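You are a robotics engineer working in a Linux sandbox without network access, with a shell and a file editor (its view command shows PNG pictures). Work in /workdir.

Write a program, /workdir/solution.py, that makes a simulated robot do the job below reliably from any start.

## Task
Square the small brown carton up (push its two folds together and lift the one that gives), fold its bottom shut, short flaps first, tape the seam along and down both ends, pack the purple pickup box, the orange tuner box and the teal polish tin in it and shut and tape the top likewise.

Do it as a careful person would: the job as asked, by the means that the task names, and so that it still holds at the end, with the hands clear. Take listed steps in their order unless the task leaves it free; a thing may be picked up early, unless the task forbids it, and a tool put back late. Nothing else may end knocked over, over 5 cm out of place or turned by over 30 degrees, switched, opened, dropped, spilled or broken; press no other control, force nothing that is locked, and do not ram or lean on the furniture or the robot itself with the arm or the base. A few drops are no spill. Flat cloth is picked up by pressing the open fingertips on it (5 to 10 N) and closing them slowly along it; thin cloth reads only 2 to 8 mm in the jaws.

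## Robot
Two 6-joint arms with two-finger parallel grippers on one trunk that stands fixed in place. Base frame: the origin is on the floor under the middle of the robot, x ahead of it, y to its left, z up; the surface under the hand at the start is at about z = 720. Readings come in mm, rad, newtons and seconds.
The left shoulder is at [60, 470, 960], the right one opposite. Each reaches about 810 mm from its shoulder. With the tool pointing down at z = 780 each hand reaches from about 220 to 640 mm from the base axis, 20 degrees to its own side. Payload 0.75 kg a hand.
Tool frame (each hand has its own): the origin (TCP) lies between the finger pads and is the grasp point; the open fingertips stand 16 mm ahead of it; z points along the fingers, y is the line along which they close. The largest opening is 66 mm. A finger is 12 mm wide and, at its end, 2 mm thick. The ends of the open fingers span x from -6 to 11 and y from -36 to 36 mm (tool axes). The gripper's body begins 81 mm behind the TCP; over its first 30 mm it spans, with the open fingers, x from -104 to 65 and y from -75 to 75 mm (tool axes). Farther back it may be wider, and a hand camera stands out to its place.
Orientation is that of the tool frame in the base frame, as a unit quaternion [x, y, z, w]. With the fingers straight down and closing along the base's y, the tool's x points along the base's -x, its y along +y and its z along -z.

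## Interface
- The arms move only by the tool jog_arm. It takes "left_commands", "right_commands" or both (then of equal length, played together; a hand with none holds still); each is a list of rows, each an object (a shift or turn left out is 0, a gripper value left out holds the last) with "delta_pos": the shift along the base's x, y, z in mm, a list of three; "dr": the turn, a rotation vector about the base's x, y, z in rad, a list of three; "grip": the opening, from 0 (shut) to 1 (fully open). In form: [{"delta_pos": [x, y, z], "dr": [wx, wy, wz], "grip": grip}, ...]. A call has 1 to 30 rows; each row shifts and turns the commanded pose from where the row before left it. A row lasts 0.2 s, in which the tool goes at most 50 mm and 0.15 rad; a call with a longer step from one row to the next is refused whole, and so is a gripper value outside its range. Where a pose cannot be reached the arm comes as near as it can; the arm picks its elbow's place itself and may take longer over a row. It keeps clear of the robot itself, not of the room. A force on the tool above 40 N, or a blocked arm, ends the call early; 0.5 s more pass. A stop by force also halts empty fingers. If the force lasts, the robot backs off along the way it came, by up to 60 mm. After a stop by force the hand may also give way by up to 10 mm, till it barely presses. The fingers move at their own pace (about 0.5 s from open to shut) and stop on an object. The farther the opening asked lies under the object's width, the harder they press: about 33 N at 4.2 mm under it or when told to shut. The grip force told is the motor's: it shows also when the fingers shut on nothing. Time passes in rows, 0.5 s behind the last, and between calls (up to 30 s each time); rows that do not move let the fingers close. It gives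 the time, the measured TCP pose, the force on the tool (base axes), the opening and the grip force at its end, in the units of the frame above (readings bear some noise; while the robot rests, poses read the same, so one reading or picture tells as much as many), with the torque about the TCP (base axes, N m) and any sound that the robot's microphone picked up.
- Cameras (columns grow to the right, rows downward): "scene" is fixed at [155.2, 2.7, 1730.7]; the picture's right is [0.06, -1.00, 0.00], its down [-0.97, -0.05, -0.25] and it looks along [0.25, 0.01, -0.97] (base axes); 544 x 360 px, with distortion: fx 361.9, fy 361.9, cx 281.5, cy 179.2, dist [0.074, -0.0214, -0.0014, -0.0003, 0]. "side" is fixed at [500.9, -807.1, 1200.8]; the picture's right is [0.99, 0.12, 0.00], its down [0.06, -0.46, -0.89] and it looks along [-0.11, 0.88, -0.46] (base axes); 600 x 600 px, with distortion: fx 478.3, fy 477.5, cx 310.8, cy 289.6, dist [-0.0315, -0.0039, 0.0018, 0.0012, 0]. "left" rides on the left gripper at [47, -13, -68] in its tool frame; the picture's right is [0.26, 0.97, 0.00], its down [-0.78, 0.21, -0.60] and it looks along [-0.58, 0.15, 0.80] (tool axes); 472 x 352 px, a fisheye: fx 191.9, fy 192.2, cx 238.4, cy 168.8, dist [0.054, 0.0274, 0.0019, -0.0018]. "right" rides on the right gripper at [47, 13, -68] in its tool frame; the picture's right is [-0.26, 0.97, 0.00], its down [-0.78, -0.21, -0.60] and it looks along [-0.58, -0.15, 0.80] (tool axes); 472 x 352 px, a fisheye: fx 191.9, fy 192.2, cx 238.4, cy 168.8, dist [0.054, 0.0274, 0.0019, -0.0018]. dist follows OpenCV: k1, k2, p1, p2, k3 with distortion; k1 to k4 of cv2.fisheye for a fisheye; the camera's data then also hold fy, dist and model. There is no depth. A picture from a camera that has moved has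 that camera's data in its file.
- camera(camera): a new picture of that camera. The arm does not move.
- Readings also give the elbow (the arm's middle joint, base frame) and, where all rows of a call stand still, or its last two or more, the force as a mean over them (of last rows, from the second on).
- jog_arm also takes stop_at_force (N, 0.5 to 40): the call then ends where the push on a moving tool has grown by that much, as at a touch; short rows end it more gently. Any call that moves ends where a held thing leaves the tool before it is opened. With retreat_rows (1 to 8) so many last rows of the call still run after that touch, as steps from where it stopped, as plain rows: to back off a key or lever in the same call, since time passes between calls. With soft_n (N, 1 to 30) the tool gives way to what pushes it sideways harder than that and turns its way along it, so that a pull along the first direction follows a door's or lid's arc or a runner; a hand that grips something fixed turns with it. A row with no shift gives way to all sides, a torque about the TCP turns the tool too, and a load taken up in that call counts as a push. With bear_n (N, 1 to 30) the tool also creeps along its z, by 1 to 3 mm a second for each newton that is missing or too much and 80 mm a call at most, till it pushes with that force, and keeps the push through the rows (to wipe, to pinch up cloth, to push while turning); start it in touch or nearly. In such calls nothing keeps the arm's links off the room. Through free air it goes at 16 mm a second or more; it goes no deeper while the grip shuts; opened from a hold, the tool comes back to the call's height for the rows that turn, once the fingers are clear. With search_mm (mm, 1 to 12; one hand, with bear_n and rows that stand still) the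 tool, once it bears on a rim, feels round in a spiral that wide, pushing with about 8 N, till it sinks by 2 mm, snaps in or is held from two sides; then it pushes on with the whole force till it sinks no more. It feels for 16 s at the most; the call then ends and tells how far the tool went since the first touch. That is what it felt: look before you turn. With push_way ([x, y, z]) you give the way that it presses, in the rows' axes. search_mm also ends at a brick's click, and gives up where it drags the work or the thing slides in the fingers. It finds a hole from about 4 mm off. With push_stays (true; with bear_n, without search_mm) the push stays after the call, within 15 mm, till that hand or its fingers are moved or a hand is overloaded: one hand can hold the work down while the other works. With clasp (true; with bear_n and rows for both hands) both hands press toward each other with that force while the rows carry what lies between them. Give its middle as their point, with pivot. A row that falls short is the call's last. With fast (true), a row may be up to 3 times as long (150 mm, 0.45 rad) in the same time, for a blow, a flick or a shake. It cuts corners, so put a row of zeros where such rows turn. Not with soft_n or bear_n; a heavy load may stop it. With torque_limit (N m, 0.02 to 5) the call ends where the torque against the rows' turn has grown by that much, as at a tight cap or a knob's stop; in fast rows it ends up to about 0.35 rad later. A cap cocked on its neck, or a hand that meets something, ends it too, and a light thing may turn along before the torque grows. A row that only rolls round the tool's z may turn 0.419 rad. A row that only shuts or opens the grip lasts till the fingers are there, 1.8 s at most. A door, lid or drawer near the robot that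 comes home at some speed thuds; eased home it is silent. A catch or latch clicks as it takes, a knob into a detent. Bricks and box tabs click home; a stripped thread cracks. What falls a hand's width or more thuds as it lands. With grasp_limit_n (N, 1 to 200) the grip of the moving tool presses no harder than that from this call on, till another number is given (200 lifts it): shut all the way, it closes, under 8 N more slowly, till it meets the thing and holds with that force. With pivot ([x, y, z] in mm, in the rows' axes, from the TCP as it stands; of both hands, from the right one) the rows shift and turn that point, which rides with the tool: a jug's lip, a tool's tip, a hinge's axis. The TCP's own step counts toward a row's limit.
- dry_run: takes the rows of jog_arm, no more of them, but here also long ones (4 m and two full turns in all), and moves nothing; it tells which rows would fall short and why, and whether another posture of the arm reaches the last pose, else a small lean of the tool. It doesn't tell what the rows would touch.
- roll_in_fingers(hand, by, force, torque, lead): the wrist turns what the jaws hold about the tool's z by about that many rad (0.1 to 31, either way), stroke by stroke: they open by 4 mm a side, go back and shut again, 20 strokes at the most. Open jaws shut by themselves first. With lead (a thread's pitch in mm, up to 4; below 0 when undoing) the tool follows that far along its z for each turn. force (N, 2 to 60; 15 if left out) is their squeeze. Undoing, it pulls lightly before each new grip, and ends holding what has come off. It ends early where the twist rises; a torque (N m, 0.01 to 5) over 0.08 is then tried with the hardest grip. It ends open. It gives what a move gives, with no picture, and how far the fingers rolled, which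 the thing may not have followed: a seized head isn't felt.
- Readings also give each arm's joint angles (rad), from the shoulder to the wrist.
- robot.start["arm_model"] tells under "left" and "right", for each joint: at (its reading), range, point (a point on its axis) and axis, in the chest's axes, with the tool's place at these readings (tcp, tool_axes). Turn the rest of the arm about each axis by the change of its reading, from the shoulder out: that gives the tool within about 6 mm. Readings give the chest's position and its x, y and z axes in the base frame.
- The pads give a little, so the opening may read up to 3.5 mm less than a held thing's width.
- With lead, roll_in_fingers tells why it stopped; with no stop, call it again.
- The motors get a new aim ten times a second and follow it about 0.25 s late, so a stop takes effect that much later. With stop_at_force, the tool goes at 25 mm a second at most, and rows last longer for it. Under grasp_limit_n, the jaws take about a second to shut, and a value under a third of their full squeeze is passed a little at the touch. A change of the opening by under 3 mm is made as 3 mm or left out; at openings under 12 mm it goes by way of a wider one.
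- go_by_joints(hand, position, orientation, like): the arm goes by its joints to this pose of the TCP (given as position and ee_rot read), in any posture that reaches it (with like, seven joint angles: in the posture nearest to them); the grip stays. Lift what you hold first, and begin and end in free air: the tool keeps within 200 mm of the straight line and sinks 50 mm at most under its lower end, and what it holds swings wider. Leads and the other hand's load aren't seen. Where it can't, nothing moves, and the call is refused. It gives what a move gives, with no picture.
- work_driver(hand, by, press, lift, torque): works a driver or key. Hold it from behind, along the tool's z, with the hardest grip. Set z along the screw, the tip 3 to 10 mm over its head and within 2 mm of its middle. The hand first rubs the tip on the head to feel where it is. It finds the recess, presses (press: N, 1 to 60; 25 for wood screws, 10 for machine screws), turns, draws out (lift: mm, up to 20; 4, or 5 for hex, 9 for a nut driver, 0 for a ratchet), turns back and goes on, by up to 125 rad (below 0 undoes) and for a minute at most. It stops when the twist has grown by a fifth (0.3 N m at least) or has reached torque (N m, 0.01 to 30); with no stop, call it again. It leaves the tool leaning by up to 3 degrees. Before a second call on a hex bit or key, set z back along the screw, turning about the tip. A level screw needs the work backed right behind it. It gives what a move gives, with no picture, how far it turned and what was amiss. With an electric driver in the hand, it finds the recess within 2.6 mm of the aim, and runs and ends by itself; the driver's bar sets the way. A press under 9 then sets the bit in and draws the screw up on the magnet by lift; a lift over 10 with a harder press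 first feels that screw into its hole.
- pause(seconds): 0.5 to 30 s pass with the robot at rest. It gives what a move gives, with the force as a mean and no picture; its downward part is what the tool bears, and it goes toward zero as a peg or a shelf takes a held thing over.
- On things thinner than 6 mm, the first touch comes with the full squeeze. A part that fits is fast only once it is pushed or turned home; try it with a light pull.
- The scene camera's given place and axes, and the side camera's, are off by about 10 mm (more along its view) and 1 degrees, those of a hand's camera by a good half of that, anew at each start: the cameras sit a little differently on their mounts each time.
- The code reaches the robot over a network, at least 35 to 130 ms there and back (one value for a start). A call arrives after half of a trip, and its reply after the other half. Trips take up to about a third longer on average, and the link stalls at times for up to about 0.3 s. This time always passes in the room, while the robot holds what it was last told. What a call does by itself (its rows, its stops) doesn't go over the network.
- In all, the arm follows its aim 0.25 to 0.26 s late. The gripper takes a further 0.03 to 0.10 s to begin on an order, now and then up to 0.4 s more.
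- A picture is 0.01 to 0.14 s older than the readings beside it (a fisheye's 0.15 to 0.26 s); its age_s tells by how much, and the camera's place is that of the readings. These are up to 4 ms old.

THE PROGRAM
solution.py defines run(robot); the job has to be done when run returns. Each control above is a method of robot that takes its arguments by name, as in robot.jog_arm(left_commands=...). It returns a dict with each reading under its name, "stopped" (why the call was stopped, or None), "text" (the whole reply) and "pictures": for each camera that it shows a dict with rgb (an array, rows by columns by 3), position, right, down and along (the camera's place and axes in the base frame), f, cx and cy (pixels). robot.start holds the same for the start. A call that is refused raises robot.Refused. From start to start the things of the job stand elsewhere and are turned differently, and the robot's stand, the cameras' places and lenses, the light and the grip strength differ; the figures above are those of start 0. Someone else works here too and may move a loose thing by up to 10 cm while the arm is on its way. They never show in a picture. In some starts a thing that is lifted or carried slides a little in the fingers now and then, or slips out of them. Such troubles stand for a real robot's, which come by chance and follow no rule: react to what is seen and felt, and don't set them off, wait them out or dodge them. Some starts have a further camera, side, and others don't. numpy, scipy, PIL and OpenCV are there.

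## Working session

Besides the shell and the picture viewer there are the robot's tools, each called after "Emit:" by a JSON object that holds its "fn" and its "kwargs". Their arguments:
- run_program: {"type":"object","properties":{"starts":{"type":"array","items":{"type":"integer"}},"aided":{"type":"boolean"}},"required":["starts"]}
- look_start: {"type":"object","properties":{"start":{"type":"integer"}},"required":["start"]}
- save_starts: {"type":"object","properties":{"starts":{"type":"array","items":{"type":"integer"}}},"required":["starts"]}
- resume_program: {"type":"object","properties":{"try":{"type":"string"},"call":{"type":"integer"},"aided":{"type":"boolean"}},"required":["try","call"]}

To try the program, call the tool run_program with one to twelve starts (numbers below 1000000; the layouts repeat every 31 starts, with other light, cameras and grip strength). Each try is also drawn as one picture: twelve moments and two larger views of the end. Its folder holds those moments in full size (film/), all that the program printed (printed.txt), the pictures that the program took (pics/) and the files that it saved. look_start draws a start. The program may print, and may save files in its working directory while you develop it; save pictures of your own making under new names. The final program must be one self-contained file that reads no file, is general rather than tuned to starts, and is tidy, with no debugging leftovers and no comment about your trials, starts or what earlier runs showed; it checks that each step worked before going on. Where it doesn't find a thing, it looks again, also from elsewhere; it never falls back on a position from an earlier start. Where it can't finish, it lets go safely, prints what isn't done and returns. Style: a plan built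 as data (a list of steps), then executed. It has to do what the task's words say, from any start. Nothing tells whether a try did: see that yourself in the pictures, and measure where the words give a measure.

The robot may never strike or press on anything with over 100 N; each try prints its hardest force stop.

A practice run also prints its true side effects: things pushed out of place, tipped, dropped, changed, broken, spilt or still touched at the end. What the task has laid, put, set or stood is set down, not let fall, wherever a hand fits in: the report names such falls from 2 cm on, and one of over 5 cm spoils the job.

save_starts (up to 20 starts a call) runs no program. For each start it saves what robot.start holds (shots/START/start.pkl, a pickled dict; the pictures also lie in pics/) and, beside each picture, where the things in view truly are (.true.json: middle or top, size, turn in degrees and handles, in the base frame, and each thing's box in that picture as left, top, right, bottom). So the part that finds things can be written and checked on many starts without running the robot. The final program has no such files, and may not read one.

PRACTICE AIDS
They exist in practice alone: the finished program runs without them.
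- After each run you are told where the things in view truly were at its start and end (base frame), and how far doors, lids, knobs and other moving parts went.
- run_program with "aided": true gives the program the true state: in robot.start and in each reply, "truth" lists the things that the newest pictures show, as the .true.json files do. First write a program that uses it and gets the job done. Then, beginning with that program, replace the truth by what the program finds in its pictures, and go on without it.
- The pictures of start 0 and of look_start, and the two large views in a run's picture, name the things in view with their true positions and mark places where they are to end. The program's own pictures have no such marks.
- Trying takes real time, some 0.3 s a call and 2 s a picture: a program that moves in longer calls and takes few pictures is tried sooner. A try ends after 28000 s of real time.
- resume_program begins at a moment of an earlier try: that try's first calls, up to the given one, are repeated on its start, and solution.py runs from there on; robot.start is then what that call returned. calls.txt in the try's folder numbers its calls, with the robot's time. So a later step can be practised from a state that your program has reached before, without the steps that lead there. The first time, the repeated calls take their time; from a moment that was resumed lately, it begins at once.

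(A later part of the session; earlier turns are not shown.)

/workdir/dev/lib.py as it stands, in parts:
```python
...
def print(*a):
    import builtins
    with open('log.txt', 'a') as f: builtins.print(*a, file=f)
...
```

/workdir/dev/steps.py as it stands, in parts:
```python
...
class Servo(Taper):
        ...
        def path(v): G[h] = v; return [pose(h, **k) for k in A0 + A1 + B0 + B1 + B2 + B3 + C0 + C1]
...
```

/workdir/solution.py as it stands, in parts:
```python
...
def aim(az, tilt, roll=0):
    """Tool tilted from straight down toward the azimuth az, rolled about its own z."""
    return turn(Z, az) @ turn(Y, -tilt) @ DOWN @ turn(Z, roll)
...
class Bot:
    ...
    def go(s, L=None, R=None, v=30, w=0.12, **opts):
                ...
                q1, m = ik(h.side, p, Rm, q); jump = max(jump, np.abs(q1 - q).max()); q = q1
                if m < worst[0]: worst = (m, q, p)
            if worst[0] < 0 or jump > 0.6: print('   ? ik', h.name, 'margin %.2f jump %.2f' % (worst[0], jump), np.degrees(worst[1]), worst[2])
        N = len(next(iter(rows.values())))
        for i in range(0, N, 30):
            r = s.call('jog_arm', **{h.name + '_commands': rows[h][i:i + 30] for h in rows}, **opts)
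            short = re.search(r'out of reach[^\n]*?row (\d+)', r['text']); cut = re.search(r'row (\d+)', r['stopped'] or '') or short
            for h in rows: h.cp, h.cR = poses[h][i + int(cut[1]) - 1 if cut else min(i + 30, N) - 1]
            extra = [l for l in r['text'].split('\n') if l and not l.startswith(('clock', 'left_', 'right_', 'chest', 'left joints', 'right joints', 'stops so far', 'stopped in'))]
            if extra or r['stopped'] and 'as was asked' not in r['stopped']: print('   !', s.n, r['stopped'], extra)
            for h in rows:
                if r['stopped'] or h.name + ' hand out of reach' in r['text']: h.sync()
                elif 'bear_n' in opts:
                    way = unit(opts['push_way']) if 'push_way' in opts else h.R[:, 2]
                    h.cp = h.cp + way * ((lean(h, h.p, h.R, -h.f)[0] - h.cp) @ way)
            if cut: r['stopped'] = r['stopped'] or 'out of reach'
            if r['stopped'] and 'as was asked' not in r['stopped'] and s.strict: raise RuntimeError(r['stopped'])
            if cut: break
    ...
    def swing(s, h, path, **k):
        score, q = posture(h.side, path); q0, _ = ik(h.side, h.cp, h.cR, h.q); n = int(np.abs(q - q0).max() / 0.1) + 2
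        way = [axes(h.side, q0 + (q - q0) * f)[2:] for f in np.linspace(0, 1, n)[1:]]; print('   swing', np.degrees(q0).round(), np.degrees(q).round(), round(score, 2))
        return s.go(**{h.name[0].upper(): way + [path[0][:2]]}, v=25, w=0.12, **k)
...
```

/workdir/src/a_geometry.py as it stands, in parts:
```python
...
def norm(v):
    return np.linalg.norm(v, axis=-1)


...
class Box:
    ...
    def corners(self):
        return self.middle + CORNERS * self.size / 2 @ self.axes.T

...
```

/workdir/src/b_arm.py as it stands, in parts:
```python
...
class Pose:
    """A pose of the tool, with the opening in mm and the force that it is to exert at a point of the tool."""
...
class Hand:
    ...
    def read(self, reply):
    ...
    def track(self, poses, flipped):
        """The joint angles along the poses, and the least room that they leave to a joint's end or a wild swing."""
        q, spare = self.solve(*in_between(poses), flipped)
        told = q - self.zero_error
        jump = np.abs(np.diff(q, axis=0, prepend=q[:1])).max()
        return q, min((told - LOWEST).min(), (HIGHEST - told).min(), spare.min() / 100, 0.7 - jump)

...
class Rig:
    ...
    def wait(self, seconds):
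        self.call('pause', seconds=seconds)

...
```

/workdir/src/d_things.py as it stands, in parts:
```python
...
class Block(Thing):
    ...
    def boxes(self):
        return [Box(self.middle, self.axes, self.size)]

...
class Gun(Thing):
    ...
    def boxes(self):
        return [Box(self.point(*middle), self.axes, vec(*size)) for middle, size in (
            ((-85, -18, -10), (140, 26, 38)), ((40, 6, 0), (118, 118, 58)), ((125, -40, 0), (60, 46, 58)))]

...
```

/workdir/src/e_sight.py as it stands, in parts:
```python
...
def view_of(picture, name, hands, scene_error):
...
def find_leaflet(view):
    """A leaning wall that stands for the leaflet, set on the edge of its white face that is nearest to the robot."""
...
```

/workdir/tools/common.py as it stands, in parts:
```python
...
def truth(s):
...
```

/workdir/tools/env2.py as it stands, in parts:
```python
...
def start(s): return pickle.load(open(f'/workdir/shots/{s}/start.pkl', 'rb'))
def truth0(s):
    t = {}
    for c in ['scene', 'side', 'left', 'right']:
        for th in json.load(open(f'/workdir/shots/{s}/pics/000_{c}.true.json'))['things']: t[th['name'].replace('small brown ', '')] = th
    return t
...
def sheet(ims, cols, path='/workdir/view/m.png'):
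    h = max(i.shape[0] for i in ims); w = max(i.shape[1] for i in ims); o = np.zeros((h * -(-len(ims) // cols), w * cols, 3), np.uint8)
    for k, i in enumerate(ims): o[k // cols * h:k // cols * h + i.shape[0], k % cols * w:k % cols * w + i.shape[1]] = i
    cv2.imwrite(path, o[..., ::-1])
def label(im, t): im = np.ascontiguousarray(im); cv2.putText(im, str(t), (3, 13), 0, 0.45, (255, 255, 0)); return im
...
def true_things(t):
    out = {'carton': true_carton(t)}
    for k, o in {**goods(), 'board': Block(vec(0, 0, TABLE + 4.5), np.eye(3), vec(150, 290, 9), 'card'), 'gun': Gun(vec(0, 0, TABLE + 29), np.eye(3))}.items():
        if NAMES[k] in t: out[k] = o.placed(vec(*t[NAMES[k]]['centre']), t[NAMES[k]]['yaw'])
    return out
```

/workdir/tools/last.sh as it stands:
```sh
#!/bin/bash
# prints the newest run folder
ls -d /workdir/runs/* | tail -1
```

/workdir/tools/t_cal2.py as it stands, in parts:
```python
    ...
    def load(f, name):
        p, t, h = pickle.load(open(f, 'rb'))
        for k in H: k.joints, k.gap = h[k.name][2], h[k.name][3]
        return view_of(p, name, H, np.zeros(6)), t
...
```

```bash
cd /workdir; cat > tools/t_lay.py <<'E'
exec(open('/workdir/tools/env2.py').read())
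def plan_view(things, leaf, extra=()):
    im = np.full((150, 290, 3), 40, np.uint8)
    def px(p): return np.round(np.c_[(520 - p[:, 1]) / 4.3, (760 - p[:, 0]) / 4.3] * 16).astype(np.int32)
    for k, t in things.items():
        for b in t.boxes(): cv2.fillConvexPoly(im, cv2.convexHull(px(b.corners())), {'carton': (200, 160, 90), 'board': (130, 110, 70), 'gun': (220, 40, 40), 'tin': (0, 200, 200), 'purple box': (160, 60, 200), 'orange box': (255, 140, 0)}[k], cv2.LINE_AA, 4)
    for b in leaf: c = b.corners(); cv2.fillConvexPoly(im, cv2.convexHull(px(c[c[:, 2] < 800])), (255, 255, 255), cv2.LINE_AA, 4)
    cv2.fillConvexPoly(im, cv2.convexHull(px(PLATE.corners())), (90, 90, 90), cv2.LINE_AA, 4)
    cv2.line(im, (121, 0), (121, 150), (0, 120, 0)); cv2.line(im, (0, 84), (290, 84), (0, 120, 0)); cv2.rectangle(im, (0, 0), (289, 149), (0, 0, 0)); return im
def layout(s):
    r = start(s); t = {}
    for k in range(s, 200, 31):
        if os.path.exists(f'/workdir/shots/{k}'): t = {**truth0(k), **t}
    T = true_things(t); H = [Hand('left'), Hand('right')]; [h.read(r) for h in H]; v = view_of(r['pictures']['scene'], 'scene', H, np.zeros(6))
    return {k: T[k] for k in ('board', 'carton', 'gun', 'tin', 'purple box', 'orange box') if k in T}, find_leaflet(v)
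if __name__ == '__main__':
    L = [layout(s) for s in range(31)]; pickle.dump(L, open('/workdir/view/layouts.pkl', 'wb'))
    sheet([label(plan_view(*L[s]), s) for s in range(31)], 5); print([(s, len(L[s][0])) for s in range(31) if len(L[s][0]) < 6])
E
python3 tools/t_lay.py
```

```text
[(0, 5), (1, 5), (2, 5), (3, 5), (4, 5), (5, 5), (6, 5), (7, 5), (8, 5), (12, 5), (13, 5), (14, 5), (15, 5), (17, 5), (20, 5), (22, 5), (24, 5), (25, 5), (27, 4), (28, 5), (29, 5), (30, 5)]
```

View /workdir/view/m.png

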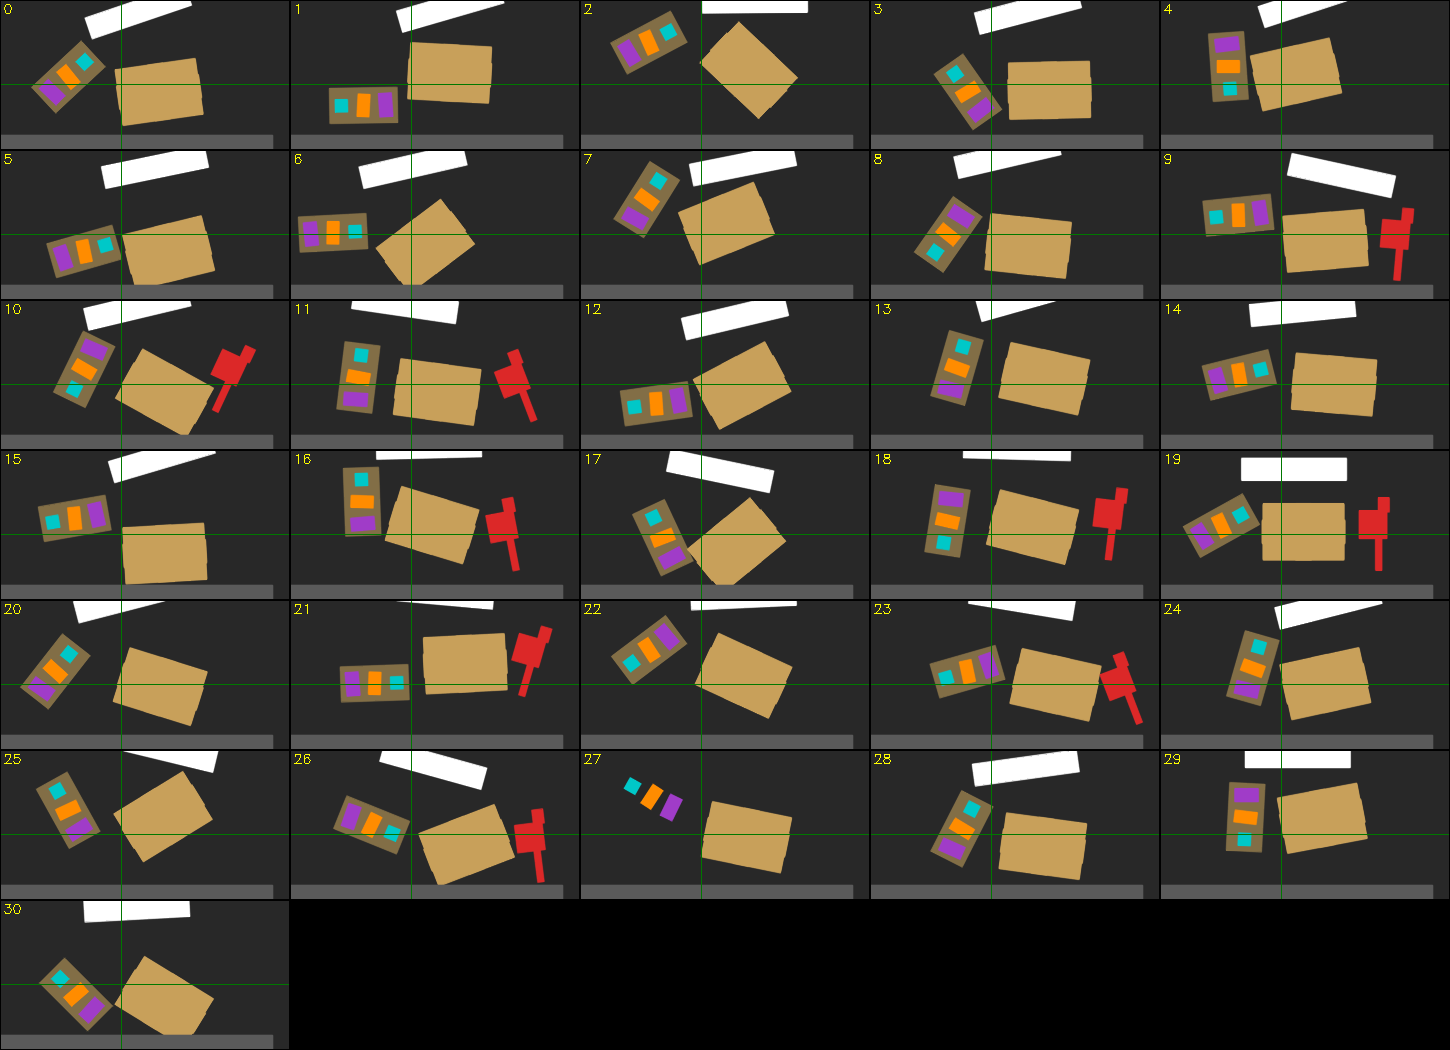

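```bash
cd /workdir; df -h . | tail -1; du -sh runs; ls runs/060_start0/pics | head -12; head -c 600 runs/060_start0/calls.txt; echo; cat runs/060_start0/printed.txt | head; f=$(ls runs/060_start0/pics/*right.json | sed -n 2p); cat $f
```

```text
/dev/vda        252G  2.5G   79G   4% /
965M	runs
000_left.json
000_left.png
000_right.json
000_right.png
000_scene.json
000_scene.png
000_side.json
000_side.png
008_right.json
008_right.png
012_right.json
012_right.png
1 0.8 s jog_arm
2 1.6 s jog_arm
3 3.9 s jog_arm
4 4.7 s jog_arm
5 8.3 s jog_arm
6 9.2 s jog_arm
7 9.3 s camera
8 10.3 s jog_arm
9 12.0 s jog_arm
10 12.8 s jog_arm
11 12.9 s camera
12 13.8 s jog_arm
13 17.6 s go_by_joints
14 18.5 s jog_arm
15 19.3 s jog_arm
16 19.4 s camera
17 20.3 s jog_arm
18 24.3 s go_by_joints
19 25.2 s jog_arm
20 26.2 s jog_arm
21 26.3 s camera
22 27.4 s jog_arm
23 31.4 s jog_arm
24 32.4 s jog_arm
25 32.5 s camera
26 33.6 s jog_arm
27 36.1 s jog_arm
28 37.1 s jog_arm
29 37.2 s camera
30 38.3 s jog_arm
31 40.5 s jog_arm
32 41.5 s jog_arm
33 41.6 s camera
34 42.7 s jog_arm
3
{"position": [422.3, -194.5, 1028.3], "right": [-0.9755, 0.0586, 0.2124], "down": [0.1574, 0.8597, 0.4859], "along": [-0.1541, 0.5073, -0.8478], "f": 191.9, "cx": 238.4, "cy": 168.8, "fy": 192.2, "dist": [0.054, 0.0274, 0.0019, -0.0018], "model": "fisheye", "age_s": 0.173}
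```

```bash
cd /workdir; cat > src/f_job.py <<'E'


# ---------------------------------------------------------------------------------------------------------------------
# What is known of the bench, and the moves and looks that all steps share
# ---------------------------------------------------------------------------------------------------------------------
PARK = (285, 552, 1090, 20, 10, 0)
LOOKOUTS = [(450, 200, 920, -80, 50, 160), (280, -30, 940, 10, 25, -5), (330, 100, 970, -30, 20, 0),
            (420, 220, 920, -125, 35, -35), (270, -30, 930, 20, 50, -130), (260, 290, 920, -80, 30, -25)]


def posture(hand, row):
    """Joint angles for a row of x, y, z, azimuth, tilt and roll of the left hand; mirrored for the right one."""
    x, y, z, toward, tilt, roll = row
    return hand.track([Pose(vec(x, y * hand.side, z), aim(toward * hand.side, tilt, roll * hand.side))], False)[0][0]


class Job(Rig):
    def __init__(self, robot):
        super().__init__(robot)
        self.errors = {name: np.zeros(6) for name in ('scene', 'side') if name in robot.start['pictures']}
        self.things, self.leaflet = {}, []

    def obstacles(self, *but):
        return self.leaflet + [box for name, thing in self.things.items() if name not in but for box in thing.boxes()]

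    def views(self, *names):
        if {'left', 'right'} & set(names):
            self.wait(0.5)
        return [view_of(self.call('camera', camera=name)['pictures'][name], name, self.hands, self.errors.get(name))
                for name in names]

    def park(self, *hands):
        for hand in hands or self.hands:
            if np.abs(posture(hand, PARK) - hand.joints).max() > 0.15:
                self.swing(hand, posture(hand, PARK), self.obstacles(), JAWS)
E
cat > src/z_dev.py <<'E'


# ===== development harness =====
import builtins, glob, io, os, pickle, time, traceback
np.set_printoptions(precision=1, suppress=True, linewidth=200)
def log(*a):
    t = ' '.join(str(np.round(x, 1)) if isinstance(x, (float, np.floating)) else str(x) for x in a)
    t = re.sub(r'\s+', ' ', t).replace('[ ', '[').replace(' ]', ']'); t = re.sub(r'\.([\] ])', r'\1', t).replace('-0 ', '0 ').replace('-0]', '0]')
    with open('log.txt', 'a') as f: builtins.print(SPY.n, t, file=f)
print = log
class _P(pickle.Pickler):
    def persistent_id(s, o):
        if isinstance(o, Spy): return 'robot'
        if isinstance(o, type) and globals().get(o.__name__) is o: return o.__name__
class _U(pickle.Unpickler):
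    def persistent_load(s, i): return globals().get('SPY') if i == 'robot' else globals()[i]
def dumps(o): f = io.BytesIO(); _P(f).dump(o); return f.getvalue()
def loads(b): return _U(io.BytesIO(b)).load()
class Spy:
    def __init__(s, robot): s.r, s.n, s.truth, s.start, s.Refused, s.job, s.shots = robot, 0, {}, robot.start, robot.Refused, None, []; s.take(robot.start)
    def take(s, r):
        for t in r.get('truth') or []:
            k = t['name'].replace('small brown ', ''); old = s.truth.get(k)
            if old and 'centre' in t and not k.startswith('carton ') and norm(vec(*t['centre']) - old['centre']) > 12 and getattr(s.job, 'handling', None) != k: s.moved = getattr(s, 'moved', []) + [(s.n, k)]
            s.truth[k] = dict(t, n=s.n)
    def __getattr__(s, name):
        if name not in ('jog_arm', 'camera', 'pause', 'go_by_joints'): raise AttributeError(name)
        def call(**k):
            try: r = getattr(s.r, name)(**k)
            except s.Refused as e: s.n += 1; log('  REFUSED', name, str(e)[:150]); raise
            s.n += 1; s.take(r)
            extra = [l for l in r['text'].split('\n') if l and not l.startswith(('clock', 'left_', 'right_', 'chest', 'left joints', 'right joints', 'stops so far', 'stopped in'))]
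            if name != 'camera' and (extra or r['stopped'] and 'as was asked' not in r['stopped']): log('  !', (r['stopped'] or '')[:110], ' '.join(extra)[:160])
            if name == 'camera' and s.job:
                pickle.dump((r['pictures'][k['camera']], s.truth, dumps(s.job.hands)), open('s%04d_%s.pkl' % (s.n, k['camera']), 'wb'))
            return r
        return call
def run(robot):
    global SPY
    SPY = Spy(robot); job = SPY.job = Job(SPY)
    try: main(job)
    except Exception: log(traceback.format_exc()[-600:]); job.views('side', 'scene')
E
cat > dev/x.py <<'E'
def main(job):
    job.park(); job.views('scene', 'side')
    for hand in job.hands:
        for row in LOOKOUTS:
            job.swing(hand, posture(hand, row), []); job.views(hand.name); log(hand.name, (hand.reading.p - hand.sent.p).round(), hand.force.round())
        job.park(hand)
    job.views('scene', 'side'); log('clock', job.reply['clock'], getattr(SPY, 'moved', ''))
E
cat > mk.sh <<'E'
#!/bin/bash
cd /workdir; cat src/[a-z]_*.py dev/x.py > solution.py; python3 -m py_compile solution.py
E
chmod +x mk.sh; ./mk.sh; python3 - <<'E'
exec(open('/workdir/tools/env2.py').read())
h=Hand('left')
for r in [PARK]+LOOKOUTS: print(np.degrees(posture(h,r)))
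E
```

```text
[-20.  -29.  112.2   0.   86.8  -0. ]
[ 18.2  16.8 110.5  66.6  47.4  92.4]
[ 75.1  38.8  57.9 -25.2  81.8  93.4]
[ 57.9   9.7  97.3 -11.2  55.7  32.8]
[ 20.1  24.8  89.5  34.5  78.3 -80.9]
[  83.2   47.7   53.6  -48.3   92.5 -122.8]
[ 24.1 -20.2 144.5  36.6  44.  -55.1]
```

Emit:
{"fn": "run_program", "kwargs": {"starts": [0], "aided": true}}

```text
start 0: the program ran to its end; ended at 101 s after 48 calls; force stops 0; side effects: none; picture: runs/061_start0/film.png
truly, at the start (base frame, mm): small brown carton middle [357.0, -93.0, 722.0], turned -82.0 degrees; purple pickup box middle [366.0, 298.0, 749.0], turned 46.0 degrees; small brown carton inside top [313.0, -99.0, 793.0], turned -82.0 degrees; orange tuner box middle [431.0, 228.0, 751.0], turned 39.0 degrees; teal polish tin middle [496.0, 158.0, 754.0], turned 43.0 degrees; small brown carton left wall middle [352.0, -58.0, 728.0], turned to 2.0 degrees (shut 90.0, open 0.0); order board middle [431.0, 228.0, 724.0], turned 43.0 degrees; small brown carton left bottom flap middle [270.0, -70.0, 728.0], turned to 0.0 degrees (shut 90.0, open 0.0); small brown carton front bottom flap middle [271.0, -105.0, 722.0], turned to 0.0 degrees (shut 90.0, open 0.0); small brown carton left top flap middle [433.0, -46.0, 728.0], turned to 0.0 degrees (shut 90.0, open 0.0); small brown carton front top flap middle [442.0, -80.0, 722.0], turned to 0.0 degrees (shut 90.0, open 0.0); small brown carton back wall middle [377.0, -231.0, 731.0], turned to 178.0 degrees (shut 90.0, open 0.0); small brown carton back bottom flap middle [291.0, -243.0, 731.0], turned to 0.0 degrees (shut 90.0, open 0.0); small brown carton back top flap middle [462.0, -219.0, 731.0], turned to 0.0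 degrees (shut 90.0, open 0.0); small brown carton right wall middle [382.0, -266.0, 724.0], turned to 2.0 degrees (shut 90.0, open 0.0); small brown carton right bottom flap middle [300.0, -278.0, 724.0], turned to -0.0 degrees (shut 90.0, open 0.0)
truly, at the end (base frame, mm): small brown carton middle [357.0, -93.0, 722.0], turned -82.0 degrees; purple pickup box middle [366.0, 298.0, 749.0], turned 46.0 degrees; small brown carton inside top [313.0, -99.0, 793.0], turned -82.0 degrees; orange tuner box middle [431.0, 228.0, 751.0], turned 39.0 degrees; teal polish tin middle [496.0, 158.0, 754.0], turned 43.0 degrees; red tape gun middle [378.0, -535.0, 749.0], turned -15.0 degrees
truly, parts that move: small brown carton left wall turns from 90 (shut) to 0 (open) degrees: 2 at the start, 2 to 2 on the way, 2 at the end; small brown carton left bottom flap turns from 90 (shut) to 0 (open) degrees: 0 at the start, 0 to 0 on the way, 0 at the end; small brown carton front bottom flap turns from 90 (shut) to 0 (open) degrees: 0 at the start, 0 to 0 on the way, 0 at the end; small brown carton left top flap turns from 90 (shut) to 0 (open) degrees: 0 at the start, 0 to 0 on the way, 0 at the end; small brown carton front top flap turns from 90 (shut) to 0 (open) degrees: 0 at the start, 0 to 0 on the way, 0 at the end; small brown carton back wall turns from 90 (shut) to 0 (open) degrees: 178 at the start, 178 to 178 on the way, 178 at the end; small brown carton back bottom flap turns from 90 (shut) to 0 (open) degrees: 0 at the start, 0 to 0 on the way, 0 at the end; small brown carton back top flap turns from 90 (shut) to 0 (open) degrees: 0 at the start, 0 to 0 on the way, 0 at the end
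```

```bash
cd /workdir; R=$(tools/last.sh); cat $R/log.txt; python3 - <<'E'
exec(open('/workdir/tools/env2.py').read())
fs=sorted(_g.glob('/workdir/runs/061_start0/s*.pkl'))
sheet([cv2.resize(pickle.load(open(f,'rb'))[0]['rgb'],(354,264)) for f in fs[:14]],4)
E
```

```text
7 left [-3 1 1] [-1 1 0]
10 left [-4 1 -3] [-2 4 -1]
13 left [-1 -1 -8] [3 -3 0]
16 left [-3 1 0] [-4 1 -1]
20 left [-1 3 -2] [0 6 0]
24 left [-1 -1 4] [3 -1 0]
28 right [-5 -2 3] [-2 -1 1]
31 right [-3 0 0] [-2 -5 0]
34 right [0 0 -5] [3 4 0]
37 right [-3 -1 3] [-4 -2 -1]
41 right [-2 -2 0] [0 -6 1]
45 right [-3 0 7] [2 2 0]
48 clock 101.1 
```

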